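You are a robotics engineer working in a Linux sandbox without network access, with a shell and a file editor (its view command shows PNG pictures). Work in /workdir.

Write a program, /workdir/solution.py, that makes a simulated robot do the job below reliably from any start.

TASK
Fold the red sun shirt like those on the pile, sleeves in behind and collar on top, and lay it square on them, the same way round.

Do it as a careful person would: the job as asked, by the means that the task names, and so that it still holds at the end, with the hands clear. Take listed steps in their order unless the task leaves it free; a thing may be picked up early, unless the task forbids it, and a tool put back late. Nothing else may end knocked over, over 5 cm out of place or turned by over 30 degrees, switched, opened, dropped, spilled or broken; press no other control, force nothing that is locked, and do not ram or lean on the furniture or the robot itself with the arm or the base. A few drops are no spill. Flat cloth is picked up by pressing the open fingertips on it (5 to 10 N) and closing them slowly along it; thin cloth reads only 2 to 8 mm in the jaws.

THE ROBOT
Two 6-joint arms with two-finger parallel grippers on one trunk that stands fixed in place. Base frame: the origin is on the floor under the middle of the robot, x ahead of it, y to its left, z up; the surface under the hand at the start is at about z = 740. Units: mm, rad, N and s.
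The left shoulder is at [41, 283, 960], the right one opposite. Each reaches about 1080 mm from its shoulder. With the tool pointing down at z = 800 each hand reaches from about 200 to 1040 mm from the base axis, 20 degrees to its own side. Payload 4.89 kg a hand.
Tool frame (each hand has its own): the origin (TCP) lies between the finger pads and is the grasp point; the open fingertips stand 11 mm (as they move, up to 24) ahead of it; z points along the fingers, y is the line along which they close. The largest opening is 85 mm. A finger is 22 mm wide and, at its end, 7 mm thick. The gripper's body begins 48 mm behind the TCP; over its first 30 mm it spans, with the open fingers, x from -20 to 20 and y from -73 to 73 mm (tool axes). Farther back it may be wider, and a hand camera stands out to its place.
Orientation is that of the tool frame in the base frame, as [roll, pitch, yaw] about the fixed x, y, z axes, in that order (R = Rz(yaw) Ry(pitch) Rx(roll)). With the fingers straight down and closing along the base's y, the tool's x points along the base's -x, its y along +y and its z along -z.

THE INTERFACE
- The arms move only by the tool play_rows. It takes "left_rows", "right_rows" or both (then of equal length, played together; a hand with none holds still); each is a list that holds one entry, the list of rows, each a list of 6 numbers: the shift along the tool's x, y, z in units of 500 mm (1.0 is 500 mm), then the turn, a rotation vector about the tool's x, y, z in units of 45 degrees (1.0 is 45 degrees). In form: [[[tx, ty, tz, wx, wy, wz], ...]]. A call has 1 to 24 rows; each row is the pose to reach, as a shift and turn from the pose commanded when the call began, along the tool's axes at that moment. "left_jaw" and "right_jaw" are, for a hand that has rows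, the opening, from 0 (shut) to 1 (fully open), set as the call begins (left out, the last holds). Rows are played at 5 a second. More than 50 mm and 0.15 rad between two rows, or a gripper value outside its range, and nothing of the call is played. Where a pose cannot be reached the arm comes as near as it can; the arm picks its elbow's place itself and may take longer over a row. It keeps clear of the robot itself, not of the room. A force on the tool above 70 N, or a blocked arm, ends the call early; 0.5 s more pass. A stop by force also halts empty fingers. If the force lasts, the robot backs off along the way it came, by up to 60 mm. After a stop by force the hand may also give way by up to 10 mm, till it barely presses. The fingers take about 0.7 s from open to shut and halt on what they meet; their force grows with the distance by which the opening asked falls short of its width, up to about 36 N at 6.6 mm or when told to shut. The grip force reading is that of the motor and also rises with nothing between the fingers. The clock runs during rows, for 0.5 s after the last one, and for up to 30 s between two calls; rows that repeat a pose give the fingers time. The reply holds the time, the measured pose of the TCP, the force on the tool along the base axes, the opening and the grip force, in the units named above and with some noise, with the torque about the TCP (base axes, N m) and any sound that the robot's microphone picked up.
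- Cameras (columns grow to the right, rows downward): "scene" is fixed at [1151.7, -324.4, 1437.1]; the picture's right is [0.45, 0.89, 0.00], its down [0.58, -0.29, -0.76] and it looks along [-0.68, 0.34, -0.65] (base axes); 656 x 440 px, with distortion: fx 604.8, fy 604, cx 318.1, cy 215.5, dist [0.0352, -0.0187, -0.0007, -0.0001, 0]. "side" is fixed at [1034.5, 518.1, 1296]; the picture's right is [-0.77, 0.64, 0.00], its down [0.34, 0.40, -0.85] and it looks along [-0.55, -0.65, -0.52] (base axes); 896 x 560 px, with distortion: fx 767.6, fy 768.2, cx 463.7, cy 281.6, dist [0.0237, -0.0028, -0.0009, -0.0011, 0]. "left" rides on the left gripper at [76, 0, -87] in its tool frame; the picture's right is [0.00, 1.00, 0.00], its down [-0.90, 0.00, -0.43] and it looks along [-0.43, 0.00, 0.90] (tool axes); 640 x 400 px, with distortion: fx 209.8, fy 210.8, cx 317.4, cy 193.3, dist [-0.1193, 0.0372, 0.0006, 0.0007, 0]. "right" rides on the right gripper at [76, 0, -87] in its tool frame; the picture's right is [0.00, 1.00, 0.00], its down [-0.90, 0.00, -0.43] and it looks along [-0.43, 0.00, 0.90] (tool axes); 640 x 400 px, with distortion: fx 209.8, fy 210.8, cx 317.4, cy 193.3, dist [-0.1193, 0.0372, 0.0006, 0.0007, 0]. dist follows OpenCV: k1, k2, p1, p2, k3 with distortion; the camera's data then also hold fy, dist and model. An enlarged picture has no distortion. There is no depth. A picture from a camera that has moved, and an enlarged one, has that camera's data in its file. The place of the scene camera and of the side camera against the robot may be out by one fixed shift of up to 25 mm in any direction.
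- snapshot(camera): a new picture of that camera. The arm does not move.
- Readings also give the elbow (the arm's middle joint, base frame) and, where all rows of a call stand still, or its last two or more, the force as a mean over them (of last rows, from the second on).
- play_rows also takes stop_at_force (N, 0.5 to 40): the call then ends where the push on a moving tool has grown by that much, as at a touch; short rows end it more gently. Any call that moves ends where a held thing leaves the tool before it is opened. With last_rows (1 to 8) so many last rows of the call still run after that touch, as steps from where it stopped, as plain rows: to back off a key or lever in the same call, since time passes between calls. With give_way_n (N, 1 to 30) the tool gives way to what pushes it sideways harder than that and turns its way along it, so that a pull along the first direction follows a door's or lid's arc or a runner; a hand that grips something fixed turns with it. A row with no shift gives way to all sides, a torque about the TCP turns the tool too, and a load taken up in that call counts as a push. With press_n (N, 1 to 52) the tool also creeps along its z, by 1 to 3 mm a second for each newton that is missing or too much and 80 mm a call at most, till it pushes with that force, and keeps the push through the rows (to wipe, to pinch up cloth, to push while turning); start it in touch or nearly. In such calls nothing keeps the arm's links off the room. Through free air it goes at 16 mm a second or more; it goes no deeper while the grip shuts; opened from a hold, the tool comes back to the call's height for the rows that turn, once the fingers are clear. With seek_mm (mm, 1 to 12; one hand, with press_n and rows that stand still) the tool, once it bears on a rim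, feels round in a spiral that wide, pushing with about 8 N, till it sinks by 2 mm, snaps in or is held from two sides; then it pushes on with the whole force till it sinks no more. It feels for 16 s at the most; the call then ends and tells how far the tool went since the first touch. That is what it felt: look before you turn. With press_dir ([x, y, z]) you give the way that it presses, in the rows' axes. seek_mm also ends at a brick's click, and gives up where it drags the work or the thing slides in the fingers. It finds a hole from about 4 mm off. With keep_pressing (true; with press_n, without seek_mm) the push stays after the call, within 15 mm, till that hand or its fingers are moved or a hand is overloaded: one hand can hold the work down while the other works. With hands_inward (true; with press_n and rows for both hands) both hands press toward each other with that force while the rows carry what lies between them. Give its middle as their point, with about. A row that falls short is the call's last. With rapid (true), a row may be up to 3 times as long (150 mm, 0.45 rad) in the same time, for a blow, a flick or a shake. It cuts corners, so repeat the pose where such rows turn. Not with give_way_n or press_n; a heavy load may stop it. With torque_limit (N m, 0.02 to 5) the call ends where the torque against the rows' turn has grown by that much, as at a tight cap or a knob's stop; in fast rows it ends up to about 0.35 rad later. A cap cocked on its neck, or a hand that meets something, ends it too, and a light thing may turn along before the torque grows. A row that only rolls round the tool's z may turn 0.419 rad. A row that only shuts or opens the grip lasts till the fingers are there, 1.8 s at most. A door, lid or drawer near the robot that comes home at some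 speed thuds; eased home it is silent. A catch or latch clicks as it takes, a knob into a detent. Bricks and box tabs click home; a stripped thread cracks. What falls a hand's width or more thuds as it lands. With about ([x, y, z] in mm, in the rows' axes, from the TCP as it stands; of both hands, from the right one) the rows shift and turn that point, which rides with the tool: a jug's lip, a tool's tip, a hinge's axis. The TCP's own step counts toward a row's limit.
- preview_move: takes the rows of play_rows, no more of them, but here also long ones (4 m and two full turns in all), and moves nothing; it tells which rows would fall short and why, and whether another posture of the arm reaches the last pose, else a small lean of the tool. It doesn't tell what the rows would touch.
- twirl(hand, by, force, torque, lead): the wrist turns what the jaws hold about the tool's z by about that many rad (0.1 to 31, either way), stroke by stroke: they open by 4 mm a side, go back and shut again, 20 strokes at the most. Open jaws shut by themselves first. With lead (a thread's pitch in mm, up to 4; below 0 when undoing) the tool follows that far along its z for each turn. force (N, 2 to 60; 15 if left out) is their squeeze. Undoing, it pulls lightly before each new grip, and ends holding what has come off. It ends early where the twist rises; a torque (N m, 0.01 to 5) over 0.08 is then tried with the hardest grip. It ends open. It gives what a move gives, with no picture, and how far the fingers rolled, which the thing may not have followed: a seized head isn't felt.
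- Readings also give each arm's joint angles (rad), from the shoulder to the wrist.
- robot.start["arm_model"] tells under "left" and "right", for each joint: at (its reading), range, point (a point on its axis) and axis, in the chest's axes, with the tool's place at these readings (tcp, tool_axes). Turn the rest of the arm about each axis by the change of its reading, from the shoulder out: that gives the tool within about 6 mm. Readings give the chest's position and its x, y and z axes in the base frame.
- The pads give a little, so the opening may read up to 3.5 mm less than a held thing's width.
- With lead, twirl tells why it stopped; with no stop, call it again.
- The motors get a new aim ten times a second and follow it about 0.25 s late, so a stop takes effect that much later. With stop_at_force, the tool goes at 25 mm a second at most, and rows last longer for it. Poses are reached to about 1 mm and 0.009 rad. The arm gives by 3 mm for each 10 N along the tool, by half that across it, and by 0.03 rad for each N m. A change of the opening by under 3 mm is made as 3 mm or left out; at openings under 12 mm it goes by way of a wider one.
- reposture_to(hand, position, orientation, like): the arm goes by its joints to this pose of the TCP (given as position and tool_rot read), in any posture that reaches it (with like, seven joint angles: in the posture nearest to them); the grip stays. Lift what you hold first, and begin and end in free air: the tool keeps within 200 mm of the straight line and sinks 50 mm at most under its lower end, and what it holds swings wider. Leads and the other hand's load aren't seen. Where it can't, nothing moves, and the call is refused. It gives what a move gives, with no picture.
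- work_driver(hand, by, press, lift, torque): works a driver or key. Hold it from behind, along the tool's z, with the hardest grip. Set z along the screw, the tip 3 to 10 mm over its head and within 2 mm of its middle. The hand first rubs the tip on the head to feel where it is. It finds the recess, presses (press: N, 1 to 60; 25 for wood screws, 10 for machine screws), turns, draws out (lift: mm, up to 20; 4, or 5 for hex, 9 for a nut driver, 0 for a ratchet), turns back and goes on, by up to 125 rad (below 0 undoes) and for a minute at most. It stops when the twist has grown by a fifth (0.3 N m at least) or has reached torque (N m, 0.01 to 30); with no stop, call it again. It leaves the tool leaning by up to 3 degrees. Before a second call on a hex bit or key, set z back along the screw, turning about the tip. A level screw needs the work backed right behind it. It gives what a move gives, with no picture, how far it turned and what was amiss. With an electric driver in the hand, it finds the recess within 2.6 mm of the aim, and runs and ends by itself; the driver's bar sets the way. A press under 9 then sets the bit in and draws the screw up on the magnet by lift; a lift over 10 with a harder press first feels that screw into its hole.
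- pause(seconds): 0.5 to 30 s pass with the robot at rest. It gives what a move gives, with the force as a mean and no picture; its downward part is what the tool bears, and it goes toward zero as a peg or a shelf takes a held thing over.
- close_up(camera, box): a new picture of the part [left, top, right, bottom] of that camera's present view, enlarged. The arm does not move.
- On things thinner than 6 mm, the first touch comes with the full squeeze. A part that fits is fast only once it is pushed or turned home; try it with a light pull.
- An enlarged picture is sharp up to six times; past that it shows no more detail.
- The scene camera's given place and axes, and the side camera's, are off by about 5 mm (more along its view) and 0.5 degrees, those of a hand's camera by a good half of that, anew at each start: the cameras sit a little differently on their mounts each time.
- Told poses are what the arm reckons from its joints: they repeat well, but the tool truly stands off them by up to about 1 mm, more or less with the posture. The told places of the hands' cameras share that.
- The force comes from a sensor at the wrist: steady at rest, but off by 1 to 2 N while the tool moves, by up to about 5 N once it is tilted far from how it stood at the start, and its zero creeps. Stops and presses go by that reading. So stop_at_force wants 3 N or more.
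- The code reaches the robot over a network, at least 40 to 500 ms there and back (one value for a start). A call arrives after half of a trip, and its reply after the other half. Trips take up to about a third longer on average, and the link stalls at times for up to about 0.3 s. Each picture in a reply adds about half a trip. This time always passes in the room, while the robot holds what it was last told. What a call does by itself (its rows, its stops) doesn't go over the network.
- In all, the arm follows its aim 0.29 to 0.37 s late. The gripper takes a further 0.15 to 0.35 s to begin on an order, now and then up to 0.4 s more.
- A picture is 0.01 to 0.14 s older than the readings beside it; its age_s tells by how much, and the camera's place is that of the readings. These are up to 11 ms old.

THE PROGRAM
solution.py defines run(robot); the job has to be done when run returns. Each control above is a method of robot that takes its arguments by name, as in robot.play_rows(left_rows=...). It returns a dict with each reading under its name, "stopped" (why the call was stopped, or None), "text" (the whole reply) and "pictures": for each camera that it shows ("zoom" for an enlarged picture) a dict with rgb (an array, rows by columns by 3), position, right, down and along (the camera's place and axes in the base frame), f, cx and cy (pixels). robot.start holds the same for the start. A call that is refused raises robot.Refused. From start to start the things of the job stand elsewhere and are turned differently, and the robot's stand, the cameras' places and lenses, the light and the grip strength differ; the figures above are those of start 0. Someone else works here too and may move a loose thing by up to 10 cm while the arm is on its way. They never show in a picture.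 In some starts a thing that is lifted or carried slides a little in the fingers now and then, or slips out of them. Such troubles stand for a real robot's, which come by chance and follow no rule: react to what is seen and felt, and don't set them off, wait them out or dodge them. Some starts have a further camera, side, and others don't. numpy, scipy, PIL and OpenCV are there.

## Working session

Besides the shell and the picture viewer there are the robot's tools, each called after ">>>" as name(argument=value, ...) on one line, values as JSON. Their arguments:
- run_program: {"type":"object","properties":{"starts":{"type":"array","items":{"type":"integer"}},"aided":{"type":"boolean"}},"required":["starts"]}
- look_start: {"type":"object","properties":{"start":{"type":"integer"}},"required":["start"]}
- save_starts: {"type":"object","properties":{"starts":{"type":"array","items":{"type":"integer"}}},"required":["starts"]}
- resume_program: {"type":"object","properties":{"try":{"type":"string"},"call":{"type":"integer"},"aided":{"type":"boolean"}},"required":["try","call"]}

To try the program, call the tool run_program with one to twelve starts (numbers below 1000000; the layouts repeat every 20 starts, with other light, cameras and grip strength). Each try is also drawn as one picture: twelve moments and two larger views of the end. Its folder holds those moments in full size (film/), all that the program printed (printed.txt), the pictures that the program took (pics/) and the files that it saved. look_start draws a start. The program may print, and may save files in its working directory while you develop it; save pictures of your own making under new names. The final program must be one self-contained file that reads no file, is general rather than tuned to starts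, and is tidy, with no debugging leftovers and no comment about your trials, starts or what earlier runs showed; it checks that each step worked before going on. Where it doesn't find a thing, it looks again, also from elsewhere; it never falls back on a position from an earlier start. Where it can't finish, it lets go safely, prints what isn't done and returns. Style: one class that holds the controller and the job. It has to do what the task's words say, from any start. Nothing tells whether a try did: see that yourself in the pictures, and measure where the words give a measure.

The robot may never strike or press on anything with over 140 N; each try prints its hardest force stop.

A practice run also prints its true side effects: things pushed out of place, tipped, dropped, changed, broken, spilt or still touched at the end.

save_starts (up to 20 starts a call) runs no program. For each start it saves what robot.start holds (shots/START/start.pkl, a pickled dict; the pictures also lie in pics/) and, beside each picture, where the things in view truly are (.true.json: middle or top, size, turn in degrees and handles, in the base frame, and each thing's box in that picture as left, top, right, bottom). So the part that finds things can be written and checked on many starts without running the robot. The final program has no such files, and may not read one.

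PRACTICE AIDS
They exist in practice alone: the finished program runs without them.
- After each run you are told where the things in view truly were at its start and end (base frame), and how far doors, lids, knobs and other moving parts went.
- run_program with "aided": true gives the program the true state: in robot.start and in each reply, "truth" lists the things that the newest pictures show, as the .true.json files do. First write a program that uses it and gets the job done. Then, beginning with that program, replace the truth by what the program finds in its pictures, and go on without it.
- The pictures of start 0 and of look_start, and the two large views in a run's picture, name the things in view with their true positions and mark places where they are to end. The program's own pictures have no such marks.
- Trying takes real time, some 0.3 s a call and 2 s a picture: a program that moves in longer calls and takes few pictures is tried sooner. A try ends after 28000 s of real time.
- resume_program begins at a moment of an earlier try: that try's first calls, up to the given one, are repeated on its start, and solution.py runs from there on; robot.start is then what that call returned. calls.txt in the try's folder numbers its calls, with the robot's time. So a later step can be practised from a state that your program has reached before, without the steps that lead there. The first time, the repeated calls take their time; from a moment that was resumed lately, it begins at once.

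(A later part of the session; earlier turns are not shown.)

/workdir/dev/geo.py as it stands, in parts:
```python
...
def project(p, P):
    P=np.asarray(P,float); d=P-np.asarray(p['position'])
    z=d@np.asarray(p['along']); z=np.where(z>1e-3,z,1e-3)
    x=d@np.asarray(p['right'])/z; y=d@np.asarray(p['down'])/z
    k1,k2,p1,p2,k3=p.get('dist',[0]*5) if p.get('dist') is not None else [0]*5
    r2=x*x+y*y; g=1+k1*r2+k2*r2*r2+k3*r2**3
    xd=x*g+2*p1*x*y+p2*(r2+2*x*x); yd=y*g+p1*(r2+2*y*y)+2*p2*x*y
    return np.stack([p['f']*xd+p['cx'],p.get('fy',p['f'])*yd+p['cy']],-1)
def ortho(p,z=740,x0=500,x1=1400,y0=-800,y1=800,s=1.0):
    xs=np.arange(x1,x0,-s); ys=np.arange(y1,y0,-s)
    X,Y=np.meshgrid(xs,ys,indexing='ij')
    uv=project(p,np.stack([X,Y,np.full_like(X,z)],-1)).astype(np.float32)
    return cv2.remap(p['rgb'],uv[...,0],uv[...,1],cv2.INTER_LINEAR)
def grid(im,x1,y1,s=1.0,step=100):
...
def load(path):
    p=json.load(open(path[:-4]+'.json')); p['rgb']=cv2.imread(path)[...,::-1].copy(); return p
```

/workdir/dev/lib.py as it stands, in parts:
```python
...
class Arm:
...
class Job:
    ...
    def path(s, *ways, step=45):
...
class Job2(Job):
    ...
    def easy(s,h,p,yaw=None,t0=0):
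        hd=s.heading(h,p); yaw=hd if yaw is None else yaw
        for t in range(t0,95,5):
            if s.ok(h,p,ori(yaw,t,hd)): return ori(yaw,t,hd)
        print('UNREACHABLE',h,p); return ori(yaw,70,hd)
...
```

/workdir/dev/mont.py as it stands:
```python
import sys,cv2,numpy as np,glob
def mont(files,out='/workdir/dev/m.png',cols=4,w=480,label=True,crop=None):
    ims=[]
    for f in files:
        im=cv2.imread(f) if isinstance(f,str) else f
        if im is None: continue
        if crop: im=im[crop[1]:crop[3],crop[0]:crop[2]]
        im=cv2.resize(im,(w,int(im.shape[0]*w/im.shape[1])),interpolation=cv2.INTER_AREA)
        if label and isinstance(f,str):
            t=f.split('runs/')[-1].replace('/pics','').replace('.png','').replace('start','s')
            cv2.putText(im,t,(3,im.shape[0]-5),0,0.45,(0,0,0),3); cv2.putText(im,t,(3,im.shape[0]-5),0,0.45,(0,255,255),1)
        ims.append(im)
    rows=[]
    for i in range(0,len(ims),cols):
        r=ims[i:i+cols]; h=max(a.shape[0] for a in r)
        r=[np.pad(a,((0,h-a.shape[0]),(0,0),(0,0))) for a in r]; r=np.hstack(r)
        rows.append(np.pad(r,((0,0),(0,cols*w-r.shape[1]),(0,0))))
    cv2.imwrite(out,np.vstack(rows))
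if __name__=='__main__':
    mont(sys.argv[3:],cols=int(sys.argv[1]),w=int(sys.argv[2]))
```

View /workdir/dev/m.png

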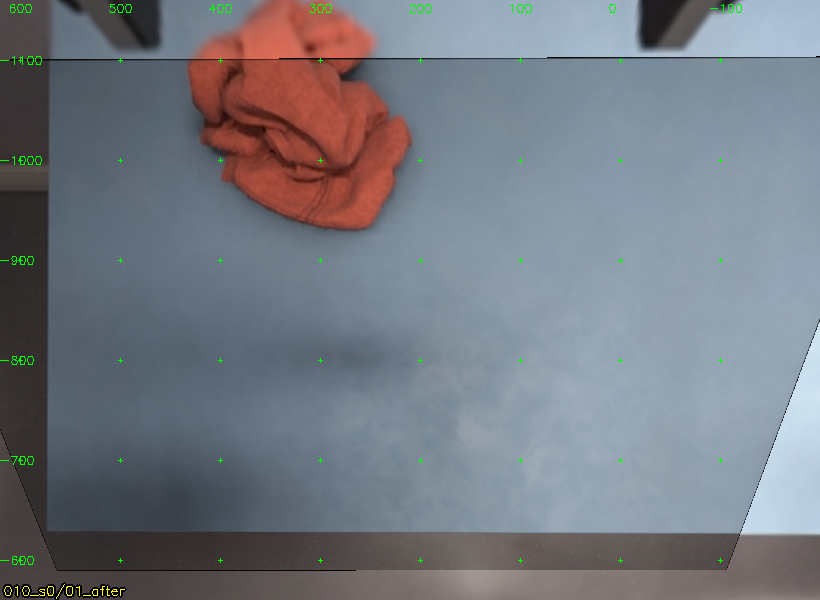

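```bash
cd /workdir
cat > dev/motion.py <<'EOF'
import numpy as np, cv2
from scipy.spatial.transform import Rotation as Rot

HANDS = ('left', 'right')
TABLE_Z = 740.0
TIP = 23.0
DOWN = np.diag([-1.0, 1.0, -1.0])


class Trouble(Exception):
    """A step did not go as planned."""


def unit(v):
    v = np.asarray(v, float)
    return v / np.maximum(np.linalg.norm(v, axis=-1, keepdims=True), 1e-9)


def towards(degrees):
    return np.array([np.cos(np.radians(degrees)), np.sin(np.radians(degrees))])


def bearing(v):
    return float(np.degrees(np.arctan2(v[1], v[0])))


def wrap(degrees, period=360.0):
    return (degrees + period / 2) % period - period / 2


def at(xy, height):
    """The point that stands so high over the table."""
    return np.array([xy[0], xy[1], TABLE_Z + height])


def attitude(yaw, lean):
    """Tool axes: fingers down, turned by yaw, then leaning by the level vector(s) lean, in degrees."""
    lean = np.radians(np.asarray(lean, float))
    axis = np.stack([lean[..., 1], -lean[..., 0], np.zeros_like(lean[..., 0])], -1)
    return Rot.from_rotvec(axis).as_matrix() @ Rot.from_euler('z', yaw, degrees=True).as_matrix() @ DOWN


def yaw_and_lean(axes):
    """The inverse of attitude."""
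    lean = unit(axes[:2, 2]) * np.degrees(np.arccos(np.clip(-axes[2, 2], -1, 1)))
    upright = attitude(0, lean) @ DOWN
    return bearing(-(upright.T @ axes)[:2, 0]), lean


def arm_geometry(model, chest):
    point, axis = np.array(model['point']) + chest, np.array(model['axis'])
    across = axis[1]
    in_plane = lambda v: np.linalg.norm(v - across * (v @ across))
    return dict(base=np.array([*point[0, :2], point[1, 2]]),
                shoulder=(point[1] - point[0]) @ across, offset=(point[5] - point[0]) @ across,
                upper=in_plane(point[3] - point[1]), fore=in_plane(point[4] - point[3]),
                wrist=abs((point[6] - point[5]) @ axis[5]),
                hand=abs((model['tcp'] + chest - point[5]) @ axis[6]))


BALLS = np.array([58, 58, 58, 48, 48, 48, 52, 50, 50, 50, 50, 46, 46, 40, 30, 30, 18, 26], float)


def posture(arm, tip, axes):
    """For fingertips at tip with each of the tool axes given: a cost of strain, and the arm as a chain of balls."""
    x, y, z = axes[..., 0], axes[..., 1], axes[..., 2]
    tcp = tip - TIP * z
    centre = tcp - arm['hand'] * z
    out = centre - arm['base']
    pan = np.arctan2(out[:, 1], out[:, 0]) - np.arcsin(arm['offset'] / np.hypot(out[:, 0], out[:, 1]).clip(200))
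    ahead = np.stack([np.cos(pan), np.sin(pan), 0 * pan], -1)
    across = np.stack([-np.sin(pan), np.cos(pan), 0 * pan], -1)
    link = unit(np.cross(z, across))
    knuckle = centre - arm['wrist'] * link
    wrist = knuckle - arm['offset'] * across
    far, high = ((wrist - arm['base']) * ahead).sum(-1), wrist[:, 2] - arm['base'][2]
    span = np.hypot(far, high)
    rise = np.arctan2(high, far) + np.arccos(
        np.clip((span ** 2 + arm['upper'] ** 2 - arm['fore'] ** 2) / (2 * span * arm['upper']), -1, 1))
    elbow = arm['base'] + arm['upper'] * (np.cos(rise)[:, None] * ahead + np.sin(rise)[:, None] * [0, 0, 1])
    inner = elbow + arm['shoulder'] * across
    shoulder = arm['base'] + arm['shoulder'] * across
    mix = lambda a, b, t: a + (b - a) * t
    balls = np.stack([mix(shoulder, inner, 0.75), inner, elbow, mix(elbow, wrist, 0.25), mix(elbow, wrist, 0.5),
                      mix(elbow, wrist, 0.75), wrist, mix(wrist, knuckle, 0.5), knuckle, centre, centre - 25 * z,
                      centre + 60 * z, centre + 120 * z, tcp - 70 * z, tcp - 50 * z + 45 * y, tcp - 50 * z - 45 * y,
                      tcp, tcp + 76 * x - 87 * z], 1)
    slack = arm['upper'] + arm['fore'] - span
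    roll = np.degrees(np.arccos(np.clip(-(x * link).sum(-1), -1, 1)))
    low = (balls[:, :, 2] - BALLS - TABLE_Z)
    excess = (np.maximum(0, 8 - slack) + np.maximum(0, roll - 165) + np.maximum(0, 55 - low[:, :11].min(1))
              + np.maximum(0, 4 - low[:, [11, 12, 13, 14, 15, 17]].min(1))
              + 100 * np.maximum(0, np.abs((z * across).sum(-1)) - 0.85))
    return np.maximum(0, 30 - slack) ** 2 + FORBIDDEN * np.minimum(excess, 1) + 500 * excess, balls


def crowding(balls, others):
    """A cost for how near each chain of balls comes to the other arm's."""
    gap = (np.linalg.norm(balls[:, :, None] - others[None, None], axis=-1) - BALLS[:, None] - BALLS).min((1, 2))
    excess = np.maximum(0, 22 - gap)
    return np.maximum(0, 55 - gap) ** 2 + FORBIDDEN * np.minimum(excess, 1) + 500 * excess


FORBIDDEN = 20000.0
LEANS = np.array([(a, b) for a in range(-20, 91, 5) for b in range(-80, 81, 5) if np.hypot(a, b) <= 90], float)
LEANS = LEANS[(np.hypot(*LEANS.T) < 45) | (LEANS % 10 == 0).all(1)]
EOF
cat > dev/cal.py <<'EOF'
import sys; sys.path.insert(0,'/workdir/dev')
from motion import *
import lib,pickle,time
st=pickle.load(open('/workdir/shots/0/start.pkl','rb'))
arms={h:arm_geometry(st['arm_model'][h],np.array(st['chest position'])) for h in HANDS}
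print(arms,len(LEANS))
j=lib.Job.__new__(lib.Job2); j.arm={h:lib.Arm(st['arm_model'][h],np.array([0,0,960.])) for h in HANDS}
B={}
for h,p,yaw in (('left',[955,-12,1204],-80),('right',[744,-56,1201],-85)):
    R=j.easy(h,[964,-50,1220] if h=='left' else p,yaw).as_matrix()
    if h=='left': R=j.easy(h,p,yaw).as_matrix()
    print(yaw_and_lean(R))
    c,B[h]=posture(arms[h],np.array(p)+TIP*R[:,2],R[None]); print(c)
g=np.linalg.norm(B['left'][0][:,None]-B['right'][0][None],axis=-1)-BALLS[:,None]-BALLS
print(g.min(),np.unravel_index(g.argmin(),g.shape))
R=Rot.from_euler('xyz',st['left_tool_rot']).as_matrix()
print(posture(arms['left'],np.array(st['left_position'])+TIP*R[:,2],R[None])[1].round()[0][[2,6,8,9]],st['left_elbow'])
t=time.time(); c,b=posture(arms['left'],np.array([900,0,1000.]),attitude(0,LEANS)); crowding(b,B['right'][0]); print(time.time()-t)
EOF
python3 dev/cal.py
```

```text
{'left': {'base': array([ 60.3, 420. , 960.2]), 'shoulder': np.float64(-138.01955), 'offset': np.float64(-134.00696000000002), 'upper': np.float64(424.97888186981197), 'fore': np.float64(392.0841351455915), 'wrist': np.float64(99.93116999999988), 'hand': np.float64(242.03668)}, 'right': {'base': array([  60.3, -420. ,  960.2]), 'shoulder': np.float64(138.02184), 'offset': np.float64(134.02845), 'upper': np.float64(424.99410781904623), 'fore': np.float64(392.039691610179), 'wrist': np.float64(100.04591000000003), 'hand': np.float64(242.06998)}} 312
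(-80.0, array([ 45.02894019, -21.73463929]))
[176.99453189]
(-85.0, array([4.41390646, 2.34892098]))
[108.69802783]
-4.915603212006417 (np.int64(8), np.int64(17))
[[  96.  415. 1384.]
 [ 482.  361. 1336.]
 [ 463.  229. 1336.]
 [ 562.  215. 1336.]] [95.0, 407.9, 1383.1]
0.00926971435546875
```

```bash
cd /workdir; cat > dev/control.py <<'EOF'
from motion import *


class Control:
    def __init__(self, robot):
        self.robot = robot
        self.reply = robot.start
        chest = np.array(robot.start['chest position'], float)
        self.arms = {hand: arm_geometry(self.arm_model()[hand], chest) for hand in HANDS}
        self.pose = {hand: self.measured(hand) for hand in HANDS}

    def arm_model(self):
        return self.robot.start['arm_model']

    # ----- moving the arms -----

    def measured(self, hand):
        axes = Rot.from_euler('xyz', self.reply[hand + '_tool_rot']).as_matrix()
        return np.array(self.reply[hand + '_position'], float) + TIP * axes[:, 2], axes

    def heading(self, hand, point):
        return bearing(point[:2] - self.arms[hand]['base'][:2])

    def settle(self, options):
        """Picks one of each hand's (tip, tool axes, costs) so that both arms reach and keep apart."""
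        strain, balls, pick = {}, {}, {}
        for hand, (tip, axes, cost) in options.items():
            strain[hand], balls[hand] = posture(self.arms[hand], tip, axes)
            pick[hand] = np.argmin(strain[hand] + cost)
        best = None
        for order in (HANDS, HANDS[::-1]):
            tried = dict(pick)
            for hand, other in (order, order[::-1]) * 2:
                crowd = crowding(balls[hand], balls[other][tried[other]])
                tried[hand] = np.argmin(strain[hand] + options[hand][2] + crowd)
                if crowd[tried[hand]] == 0 and tried == pick:
                    break
            hard = crowd[tried[hand]] + sum(strain[h][tried[h]] for h in HANDS)
            total = hard + sum(options[h][2][tried[h]] for h in HANDS)
            if best is None or total < best[0]:
                best = total, hard, tried
            if tried == pick:
                break
        return {h: (options[h][0], options[h][1][best[2][h]]) for h in HANDS}, best[1]

    def fixed(self, pose):
        return pose[0], pose[1][None], np.zeros(1)

    def leaning(self, hand, tip, yaw, before):
        """The ways a hand may lean at a point of a path; upright and little change are preferred."""
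        heading = self.heading(hand, tip)
        leans = LEANS @ np.array([towards(heading), towards(heading + 90)])
        cost = 0.15 * (leans ** 2).sum(1) + 0.15 * ((leans - yaw_and_lean(before)[1]) ** 2).sum(1)
        return tip, attitude(yaw, leans), cost

    def route(self, stops, start=None):
        """Poses along straight lines through the stops, and the worst strain on the way.

        A stop gives for a hand (tip, yaw), which leaves its lean free, or (tip, tool axes)."""
        poses, worst = [dict(start or self.pose)], 0.0
        for stop in stops:
            begin, ends = poses[-1], {}
            for hand, (tip, turn) in stop.items():
                yaw, lean = yaw_and_lean(begin[hand][1])
                goal, lean_goal = yaw_and_lean(turn) if np.ndim(turn) else (turn, None)
                ends[hand] = np.asarray(tip, float), yaw, wrap(goal - yaw), lean_goal
            pieces = max(max(np.linalg.norm(tip - begin[h][0]) / 90, abs(swing) / 30, 1)
                         for h, (tip, _, swing, _) in ends.items())
            pieces = int(np.ceil(pieces))
            for k in range(1, pieces + 1):
                options = {hand: self.fixed(poses[-1][hand]) for hand in HANDS}
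                for hand, (tip, yaw, swing, lean_goal) in ends.items():
                    here = begin[hand][0] + (tip - begin[hand][0]) * k / pieces
                    if lean_goal is not None and k == pieces:
                        options[hand] = self.fixed((tip, stop[hand][1]))
                        continue
                    before = poses[-1][hand][1]
                    if lean_goal is not None:
                        lean = yaw_and_lean(before)[1]
                        before = attitude(0, lean + (lean_goal - lean) * min(1, 2 / (pieces - k + 1)))
                    options[hand] = self.leaning(hand, here, yaw + swing * k / pieces, before)
                pose, strain = self.settle(options)
                poses.append(pose)
                worst = max(worst, strain)
        return poses, worst

    def play(self, rows, jaws=None, **how):
        """Plays rows of poses for the hands they name; tells whether the hands got there."""
        call = dict(how)
        for hand in rows[0]:
            tip, axes = self.pose[hand]
            tcp = tip - TIP * axes[:, 2]
            call[hand + '_rows'] = [[
                [*(axes.T @ (t - TIP * a[:, 2] - tcp) / 500).tolist(),
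                 *(Rot.from_matrix(axes.T @ a).as_rotvec() / (np.pi / 4)).tolist()]
                for t, a in (row[hand] for row in rows)]]
            if jaws and hand in jaws:
                call[hand + '_jaw'] = float(np.clip(jaws[hand] / 85, 0, 1))
        self.reply = self.robot.play_rows(**call)
        arrived = not self.reply['stopped']
        for hand, (tip, axes) in rows[-1].items():
            real_tip, real_axes = self.measured(hand)
            miss = np.linalg.norm(real_tip - tip)
            turned = Rot.from_matrix(axes.T @ real_axes).magnitude() > 0.02
            self.pose[hand] = (real_tip if miss > 1.5 else tip, real_axes if turned else axes)
            arrived = arrived and miss < 15
        return arrived

    def follow(self, poses, hands, step=45.0, jaws=None, **how):
        """Moves the hands from where they are through the poses after the first."""
        rows, last = [], self.pose
        for pose in poses[1:]:
            turns = {h: Rot.from_matrix(last[h][1].T @ pose[h][1]).as_rotvec() for h in hands}
            count = int(np.ceil(max(max(np.linalg.norm(pose[h][0] - last[h][0]) / step,
                                        np.linalg.norm(turns[h]) / 0.14, 0.01) for h in hands)))
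            rows += [{h: (last[h][0] + (pose[h][0] - last[h][0]) * k / count,
                          last[h][1] @ Rot.from_rotvec(turns[h] * k / count).as_matrix()) for h in hands}
                     for k in range(1, count + 1)]
            last = pose
        for first in range(0, len(rows), 24):
            if not self.play(rows[first:first + 24], jaws if first == 0 else None, **how):
                raise Trouble('a move ended early: %s' % (self.reply['stopped'] or 'it fell short'))

    def travel(self, *stops, step=45.0, jaws=None):
        poses, strain = self.route(stops)
        if strain >= FORBIDDEN:
            raise Trouble('a path is out of reach')
        self.follow(poses, {hand for stop in stops for hand in stop}, step, jaws)

    def wait(self, hands, rows=2, jaws=None, **how):
        return self.play([{hand: self.pose[hand] for hand in hands}] * rows, jaws, **how)

    def yaw(self, hand):
        return yaw_and_lean(self.pose[hand][1])[0]

    def rise(self, hands, height, jaws=None):
        self.travel({h: (at(self.pose[h][0], max(height, self.pose[h][0][2] - TABLE_Z)), self.yaw(h)) for h in hands},
                    jaws=jaws)

    def grips(self, spots):
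        """Poses for pinching at spots {hand: (xy, direction of closing, its leeway)}, and their strain."""
        options = {hand: self.fixed(self.pose[hand]) for hand in HANDS}
        for hand, (xy, closing, leeway) in spots.items():
            heading = self.heading(hand, xy)
            ways = [(heading + wrap(closing + 90 + off - heading, 180) + flip, off, tilt)
                    for off in np.linspace(-leeway, leeway, 2 * int(leeway // 10) + 1)
                    for flip in (0, 180) for tilt in range(-20, 50, 5)]
            axes = np.array([attitude(yaw, tilt * towards(yaw)) for yaw, _, tilt in ways])
            cost = np.array([0.5 * tilt ** 2 + 0.3 * off ** 2 + 0.03 * wrap(yaw - heading) ** 2
                             for yaw, off, tilt in ways])
            options[hand] = at(xy, 4), axes, cost + posture(self.arms[hand], at(xy, 70), axes)[0]
        return self.settle(options)

    def pinch(self, grips, opening=26.0, top=10.0, force=6.0):
        """Pinches up the cloth at the poses given, where it lies no higher than top."""
        lifted = lambda height: {h: (at(tip, height), axes) for h, (tip, axes) in grips.items()}
        self.travel(lifted(top + 70), lifted(top + 14), jaws={hand: opening for hand in grips})
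        for hand, (tip, axes) in grips.items():
            self.play([{hand: (at(tip, height), axes)} for height in np.linspace(top + 14, -4, 4)[1:]],
                      stop_at_force=4)
            self.wait([hand], jaws={hand: 0}, press_n=force, press_dir=(-axes[2]).tolist())

    def holds(self, hand):
        return self.reply[hand + '_width'] > 0.7

    def release(self, hands, opening=36.0):
        self.wait(hands, jaws={hand: opening for hand in hands})
        self.rise(hands, max(self.pose[h][0][2] for h in hands) - TABLE_Z + 70)
EOF
cat > dev/devjob.py <<'EOF'
import sys,time,pickle,os
from control import *
from geo import project,ortho,grid
def startno(): return int(os.getcwd().split('start')[-1].split('_')[0])
class DevMixin:
    def __init__(s,robot,*a):
        sys.stdout=open('log.txt','w',buffering=1); s.n=0; super().__init__(robot,*a)
    def arm_model(s):
        return s.robot.start.get('arm_model') or pickle.load(open('/workdir/shots/0/start.pkl','rb'))['arm_model']
    def play(s,rows,jaws=None,**how):
        t=time.time(); ok=super().play(rows,jaws,**how); r=s.reply
        print('  play',len(rows),{k:v for k,v in how.items() if k!='press_dir'} or '','t',r['time'],*['%s %s lean%.0f e%.0f w%s'%(h[0].upper(),(s.measured(h)[0]-[0,0,740]).round().astype(int).tolist(),np.hypot(*yaw_and_lean(s.pose[h][1])[1]),np.linalg.norm(s.measured(h)[0]-rows[-1][h][0]),r[h+'_width']) for h in rows[0]],(r['stopped'] or '')[:60] if 'stop_at_force' not in how else '','real %.0f'%(time.time()-t))
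        for l in r['text'].split('\n'):
            if 'reach' in l or 'sound' in l or 'heard' in l: print('   !',l)
        return ok
    def save(s,name,im):
        s.n+=1; cv2.imwrite('%02d_%s.png'%(s.n,name),im[...,::-1])
    def truth(s):
        for t in s.reply.get('truth') or []:
            if 'own_corners' in t: return np.array(t['own_corners']),np.array(t['neck'])
class Dev(DevMixin,Control):
    def snap(s, cam):
        s.reply = s.robot.snapshot(camera=cam)
        for t in s.reply.get('truth') or []:
            if 'own_corners' in t: print('   truth',t['own_corners'],t['neck'],t['lies_open'])
        return s.reply['pictures'][cam]
    def zoom(s, cam, box):
        s.reply=s.robot.close_up(camera=cam,box=[int(b) for b in box]); return s.reply['pictures']['zoom']
    def zoom_on(s,cam,pic,x0,x1,y0,y1,z=740):
        uv=project(pic,[[x,y,z] for x in (x0,(x0+x1)/2,x1) for y in (y0,(y0+y1)/2,y1)])
        return s.zoom(cam,[max(0,uv[:,0].min()),max(0,uv[:,1].min()),min(640,uv[:,0].max()),min(400,uv[:,1].max())])
    def look(s,name='top'):
        s.travel({'left':(np.array([790,220,1167.]),attitude(0,[3,0])),'right':(np.array([700,-330,980.]),attitude(0,[0,0]))},jaws={'left':85,'right':85})
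        p=s.snap('left'); z=s.zoom_on('left',p,600,1100,-100,560)
        o=ortho(z,x0=560,x1=1160,y0=-200,y1=620); o2=ortho(p,x0=560,x1=1160,y0=-200,y1=620)
        o[o.sum(2)==0]=o2[o.sum(2)==0]
        s.save(name,grid(o,1160,620))
    def grab(s,spots,**k):
        g,c=s.grips({h:(np.array(v[0],float),v[1],v[2]) for h,v in spots.items()}); print('grip strain',round(c),[(round(yaw_and_lean(g[h][1])[0]),yaw_and_lean(g[h][1])[1].round()) for h in spots])
        s.pinch({h:g[h] for h in spots},**k)
    def pair(s,mid,h,ang,half=None):
        d=s.pose['left'][0][:2]-s.pose['right'][0][:2]; half=half or np.linalg.norm(d)/2
        turn=wrap(ang+90-bearing(d)); u=towards(ang+90)*half; mid=np.array(mid,float)
        return {'left':(at(mid+u,h),s.yaw('left')+turn),'right':(at(mid-u,h),s.yaw('right')+turn)}
EOF
cat > solution.py <<'EOF'
import sys; sys.path.insert(0,'/workdir/dev')
from devjob import *
def run(robot):
    j=Dev(robot)
    j.grab({'left':([1022,322],90,60),'right':([1036,50],90,60)})
    d=139
    j.travel(j.pair([1000,180],90,0,d),j.pair([850,160],330,-5,d),j.pair([860,130],450,-10,d),j.pair([1000,115],450,-10,d))
    j.travel(j.pair([1020,112],420,-10,d),j.pair([700,180],60,-10,d),j.pair([675,185],14,-10,d),step=40)
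    j.release(HANDS)
    j.look('after')
EOF
cat > dev/fake.py <<'EOF'
import sys,pickle; sys.path.insert(0,'/workdir/dev')
from devjob import *
class Fake(Dev):
    def __init__(s):
        class R: start=pickle.load(open('/workdir/shots/0/start.pkl','rb'))
        s.n=0; Control.__init__(s,R)
    def play(s,rows,jaws=None,**how):
        for h in rows[-1]: s.pose[h]=rows[-1][h]
        print(len(rows),[(h[0],(s.pose[h][0]-[0,0,740]).round().tolist(),round(s.yaw(h)),yaw_and_lean(s.pose[h][1])[1].round().tolist()) for h in rows[-1]]); return True
    def look(s,n=''):
        s.travel({'left':(np.array([790,220,1167.]),attitude(0,[3,0])),'right':(np.array([700,-330,980.]),attitude(0,[0,0]))})
    def snap(s,c): pass
if __name__=='__main__':
    sys.path.insert(0,'/workdir'); import solution
    f=Fake(); f.look(); solution.Dev=lambda r:f; t=time.time(); solution.run(None); print(time.time()-t)
EOF
python3 dev/fake.py
```

```text
6 [('r', [700.0, -330.0, 240.0], 0, [0.0, 0.0]), ('l', [790.0, 220.0, 427.0], 0, [3.0, -0.0])]
grip strain 27710 [(0, array([20., -0.])), (30, array([39., 22.]))]Traceback (most recent call last):
  File "/workdir/dev/fake.py", line 15, in <module>
    f=Fake(); f.look(); solution.Dev=lambda r:f; t=time.time(); solution.run(None); print(time.time()-t)
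                                                                ~~~~~~~~~~~~^^^^^^
  File "/workdir/solution.py", line 5, in run
    j.grab({'left':([1022,322],90,60),'right':([1036,50],90,60)})
    ~~~~~~^^^^^^^^^^^^^^^^^^^^^^^^^^^^^^^^^^^^^^^^^^^^^^^^^^^^^^^
  File "/workdir/dev/devjob.py", line 40, in grab
    s.pinch({h:g[h] for h in spots},**k)
    ~~~~~~~^^^^^^^^^^^^^^^^^^^^^^^^^^^^^
  File "/workdir/dev/control.py", line 157, in pinch
    self.travel(lifted(top + 70), lifted(top + 14), jaws={hand: opening for hand in grips})
    ~~~~~~~~~~~^^^^^^^^^^^^^^^^^^^^^^^^^^^^^^^^^^^^^^^^^^^^^^^^^^^^^^^^^^^^^^^^^^^^^^^^^^^^
  File "/workdir/dev/control.py", line 127, in travel
    raise Trouble('a path is out of reach')
motion.Trouble: a path is out of reach
```

```bash
cd /workdir; cat > solution.py <<'EOF'
import sys; sys.path.insert(0,'/workdir/dev')
from devjob import *
def run(robot):
    j=Dev(robot)
    j.grab({'left':([964,310],90,60),'right':([970,32],90,60)})
    d=141
    j.travel(j.pair([940,170],90,0,d),j.pair([800,160],330,-5,d),j.pair([830,130],450,-10,d),j.pair([980,115],450,-10,d))
    j.travel(j.pair([1010,112],420,-10,d),j.pair([700,180],70,-10,d),j.pair([665,186],14,-10,d),step=40)
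    j.release(HANDS)
    j.look('after')
EOF
python3 dev/fake.py
```

```text
6 [('r', [700.0, -330.0, 240.0], 0, [0.0, 0.0]), ('l', [790.0, 220.0, 427.0], 0, [3.0, -0.0])]
grip strain 37 [(0, array([ 5., -0.])), (10, array([30.,  5.]))]
14 [('r', [970.0, 32.0, 24.0], 10, [30.0, 5.0]), ('l', [964.0, 310.0, 24.0], 0, [5.0, -0.0])]
3 [('l', [964.0, 310.0, -4.0], 0, [5.0, -0.0])]
2 [('l', [964.0, 310.0, -4.0], 0, [5.0, -0.0])]
3 [('r', [970.0, 32.0, -4.0], 10, [30.0, 5.0])]
2 [('r', [970.0, 32.0, -4.0], 10, [30.0, 5.0])]
20 [('r', [956.0, -24.0, 450.0], -1, [46.0, 20.0]), ('l', [1004.0, 254.0, 450.0], -11, [39.0, -7.0])]
17 [('r', [641.0, 47.0, 14.0], -1, [0.0, 0.0]), ('l', [689.0, 325.0, 14.0], -11, [0.0, 0.0])]
2 [('l', [689.0, 325.0, 14.0], -11, [0.0, 0.0]), ('r', [641.0, 47.0, 14.0], -1, [0.0, 0.0])]
2 [('r', [641.0, 47.0, 84.0], -1, [0.0, 0.0]), ('l', [689.0, 325.0, 84.0], -11, [0.0, 0.0])]
10 [('r', [700.0, -330.0, 240.0], 0, [0.0, 0.0]), ('l', [790.0, 220.0, 427.0], 0, [3.0, -0.0])]
0.17295217514038086
```

>>> resume_program(try="004_start0", call=45, aided=true)

```text
start 0: the program ran to its end; ended at 110 s after 12 calls; force stops 0; side effects: none; picture: runs/011_start0/film.png
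truly, at the start (base frame, mm): red sun shirt middle [822.0, 9.0, 766.0], its own corners (two of the hem, then the upper outer ends) [[840.0, 1.0, 741.0], [806.0, 60.0, 741.0], [784.0, 96.0, 745.0], [888.0, -64.0, 741.0]], the middle of its top edge [822.0, 124.0, 741.0], 24% lying open; folded sun shirt middle [832.0, -353.0, 771.0], turned -72.0 degrees; folded sun shirt middle [845.0, -353.0, 750.0], turned -74.0 degrees
truly, at the end (base frame, mm): red sun shirt middle [815.0, 149.0, 746.0], its own corners (two of the hem, then the upper outer ends) [[712.0, 325.0, 752.0], [649.0, 36.0, 767.0], [896.0, -54.0, 769.0], [970.0, 265.0, 763.0]], the middle of its top edge [989.0, 115.0, 743.0], 76% lying open; folded sun shirt middle [832.0, -353.0, 771.0], turned -72.0 degrees; folded sun shirt middle [845.0, -353.0, 750.0], turned -74.0 degrees
```

```bash
cd /workdir; cat > dev/show.sh <<'EOF'
cd /workdir; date; r=$(ls -d runs/* | tail -1); echo $r $(tail -1 $r/calls.txt); grep "${3:-truth\|!\|strain}" $r/log.txt | cut -c1-170; python3 dev/mont.py $1 $2 $r/[0-9]*.png
EOF
bash dev/show.sh 1 820 .
```

```text
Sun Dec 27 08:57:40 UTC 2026
runs/011_start0 57 109.7 s close_up
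grip strain 37 [(0, array([ 5., -0.])), (10, array([30.,  5.]))]
  play 14  t 82.4 R [970, 30, 22] lean30 e3 w26.5 L [966, 311, 24] lean5 e2 w25.7  real 4
  play 3 {'stop_at_force': 4} t 84.4 L [964, 310, 4] lean5 e8 w25.7  real 6
  play 2 {'press_n': 6.0} t 90.4 L [964, 309, 4] lean5 e0 w3.9  real 26
  play 3 {'stop_at_force': 4} t 92.2 R [970, 32, 9] lean30 e13 w26.1  real 8
  play 2 {'press_n': 6.0} t 94.4 R [970, 33, 9] lean30 e1 w2.7  real 11
  play 18  t 99.0 R [956, -24, 447] lean50 e3 w2.7 L [1002, 254, 450] lean40 e3 w3.5  real 25
  play 17  t 103.3 R [640, 47, 15] lean0 e1 w2.7 L [692, 323, 13] lean0 e4 w3.5  real 19
  play 2  t 105.0 L [692, 323, 13] lean0 e0 w36.3 R [640, 47, 14] lean0 e1 w35.5  real 7
  play 2  t 106.3 R [640, 47, 84] lean0 e1 w35.5 L [692, 323, 84] lean0 e1 w36.3  real 5
  play 10  t 109.3 R [699, -330, 241] lean0 e1 w85.0 L [787, 222, 428] lean3 e4 w85.0  real 3
   truth [[712.0, 325.0, 752.0], [649.0, 36.0, 767.0], [896.0, -54.0, 769.0], [970.0, 265.0, 763.0]] [989.0, 115.0, 743.0] 0.76
```

View /workdir/dev/m.png

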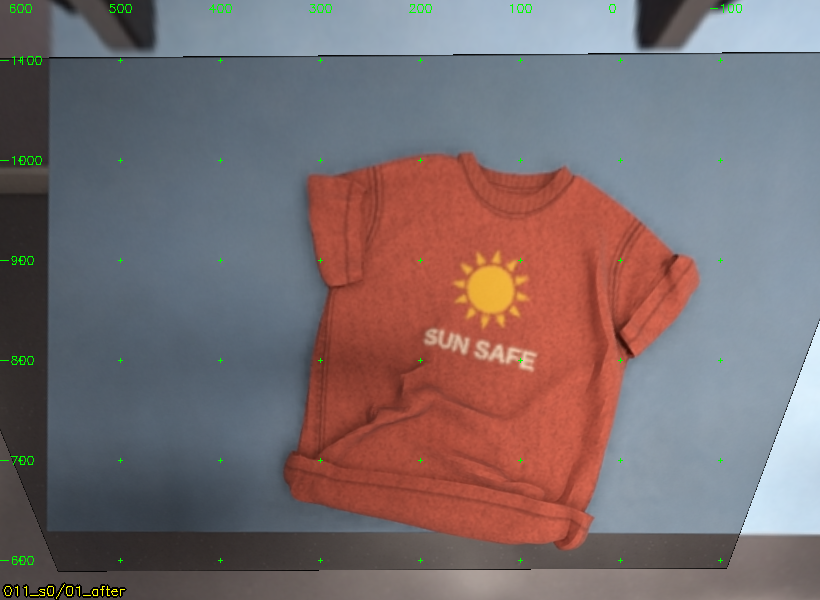

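```bash
cd /workdir; python3 - <<'EOF'
s=open('dev/devjob.py').read()
s=s.replace("def pair(s,mid,h,ang,half=None):","def pair(s,mid,h,ang,half=None,lean=None):")
s=s.replace("        return {'left':(at(mid+u,h),s.yaw('left')+turn),'right':(at(mid-u,h),s.yaw('right')+turn)}",
"        f=lambda k: s.yaw(k)+turn if lean is None else attitude(s.yaw(k)+turn,lean*towards(ang))\n        return {'left':(at(mid+u,h),f('left')),'right':(at(mid-u,h),f('right'))}")
open('dev/devjob.py','w').write(s)
EOF
cat > solution.py <<'EOF'
import sys; sys.path.insert(0,'/workdir/dev')
from devjob import *
def run(robot):
    j=Dev(robot)
    j.grab({'left':([968,312],90,60),'right':([973,30],90,60)},opening=22)
    d=143
    j.travel(j.pair([940,170],90,0,d),j.pair([800,160],330,-5,d),j.pair([830,130],450,-8,d),j.pair([900,125],450,-8,d,65))
    j.travel(j.pair([1050,110],440,-8,d),j.pair([1040,112],390,-8,d),j.pair([720,160],70,-8,d),j.pair([660,170],20,-8,d,40),step=48)
    j.release(HANDS)
    j.look('after')
EOF
python3 dev/fake.py | tail -6
```

```text
24 [('r', [676.0, 22.0, 50.0], 11, [16.0, -2.0]), ('l', [716.0, 306.0, 50.0], -9, [16.0, -2.0])]
3 [('r', [640.0, 28.0, 20.0], 11, [40.0, -6.0]), ('l', [680.0, 312.0, 20.0], -9, [40.0, -6.0])]
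2 [('l', [680.0, 312.0, 20.0], -9, [40.0, -6.0]), ('r', [640.0, 28.0, 20.0], 11, [40.0, -6.0])]
3 [('r', [640.0, 28.0, 90.0], 11, [21.0, -3.0]), ('l', [680.0, 312.0, 90.0], -9, [20.0, -3.0])]
10 [('r', [700.0, -330.0, 240.0], 0, [0.0, 0.0]), ('l', [790.0, 220.0, 427.0], 0, [3.0, -0.0])]
0.19980835914611816
```

>>> resume_program(try="004_start0", call=45)

```text
start 0: the program ran to its end; ended at 118 s after 13 calls; force stops 0; side effects: none; picture: runs/012_start0/film.png
truly, at the start (base frame, mm): red sun shirt middle [822.0, 9.0, 766.0], its own corners (two of the hem, then the upper outer ends) [[840.0, 1.0, 741.0], [806.0, 60.0, 741.0], [784.0, 96.0, 745.0], [888.0, -64.0, 741.0]], the middle of its top edge [822.0, 124.0, 741.0], 24% lying open; folded sun shirt middle [832.0, -353.0, 771.0], turned -72.0 degrees; folded sun shirt middle [845.0, -353.0, 750.0], turned -74.0 degrees
truly, at the end (base frame, mm): red sun shirt middle [842.0, 132.0, 745.0], its own corners (two of the hem, then the upper outer ends) [[699.0, 311.0, 763.0], [647.0, 37.0, 764.0], [903.0, -120.0, 747.0], [1002.0, 257.0, 761.0]], the middle of its top edge [1026.0, 105.0, 742.0], 87% lying open; folded sun shirt middle [832.0, -353.0, 771.0], turned -72.0 degrees; folded sun shirt middle [845.0, -353.0, 750.0], turned -74.0 degrees
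```

```bash
cd /workdir; bash dev/show.sh 1 820 .
```

```text
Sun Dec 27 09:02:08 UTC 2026
runs/012_start0 58 117.9 s close_up
grip strain 9 [(0, array([ 5., -0.])), (20, array([28., 10.]))]
  play 14  t 82.4 R [973, 28, 23] lean30 e3 w22.2 L [970, 312, 24] lean5 e2 w21.4  real 5
  play 3 {'stop_at_force': 4} t 84.4 L [968, 312, 4] lean5 e8 w21.4  real 6
  play 2 {'press_n': 6.0} t 90.5 L [969, 312, 4] lean5 e0 w3.1  real 27
  play 3 {'stop_at_force': 4} t 92.2 R [973, 30, 9] lean30 e13 w22.2  real 9
  play 2 {'press_n': 6.0} t 98.3 R [973, 30, 8] lean30 e0 w2.7  real 29
  play 23  t 103.8 R [882, -16, 447] lean65 e4 w2.7 L [918, 267, 449] lean65 e2 w3.1  real 28
  play 24  t 109.5 R [674, 22, 51] lean16 e2 w2.7 L [718, 305, 49] lean16 e2 w3.1  real 23
  play 3  t 111.0 R [640, 29, 20] lean40 e1 w2.7 L [680, 311, 19] lean40 e1 w3.1  real 7
  play 2  t 112.8 L [680, 311, 19] lean40 e1 w35.9 R [640, 28, 20] lean40 e0 w35.5  real 7
  play 3  t 114.3 R [640, 28, 90] lean21 e0 w35.5 L [679, 312, 89] lean20 e1 w35.9  real 6
  play 10  t 117.5 R [701, -330, 242] lean0 e2 w84.6 L [788, 221, 427] lean3 e2 w84.6  real 2
```

View /workdir/dev/m.png

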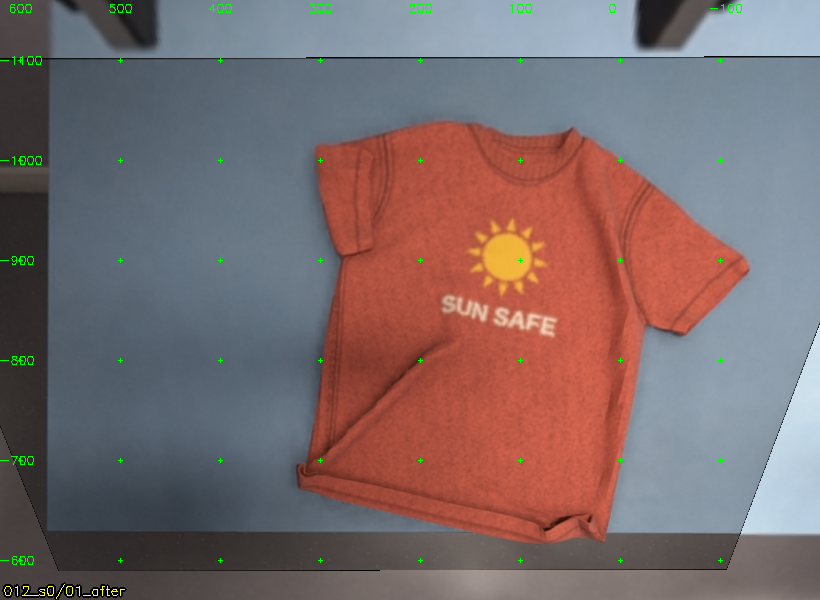

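```bash
cd /workdir; ls; ls dev; ls runs; cat solution.py
```

```text
dev
pics
runs
shots
solution.py
start0
__pycache__
all_left.png
all_right.png
all_scene.png
all_side.png
cal.py
control.py
devjob.py
fake.py
geo.py
lib.py
m.png
m1.png
mont.py
motion.py
o.png
reach.py
show.sh
002_start0
003_start0
003_start1
003_start2
003_start3
004_start0
005_start0
006_start0
007_start0
008_start0
009_start0
010_start0
011_start0
012_start0
import sys; sys.path.insert(0,'/workdir/dev')
from devjob import *
def run(robot):
    j=Dev(robot)
    j.grab({'left':([968,312],90,60),'right':([973,30],90,60)},opening=22)
    d=143
    j.travel(j.pair([940,170],90,0,d),j.pair([800,160],330,-5,d),j.pair([830,130],450,-8,d),j.pair([900,125],450,-8,d,65))
    j.travel(j.pair([1050,110],440,-8,d),j.pair([1040,112],390,-8,d),j.pair([720,160],70,-8,d),j.pair([660,170],20,-8,d,40),step=48)
    j.release(HANDS)
    j.look('after')
```

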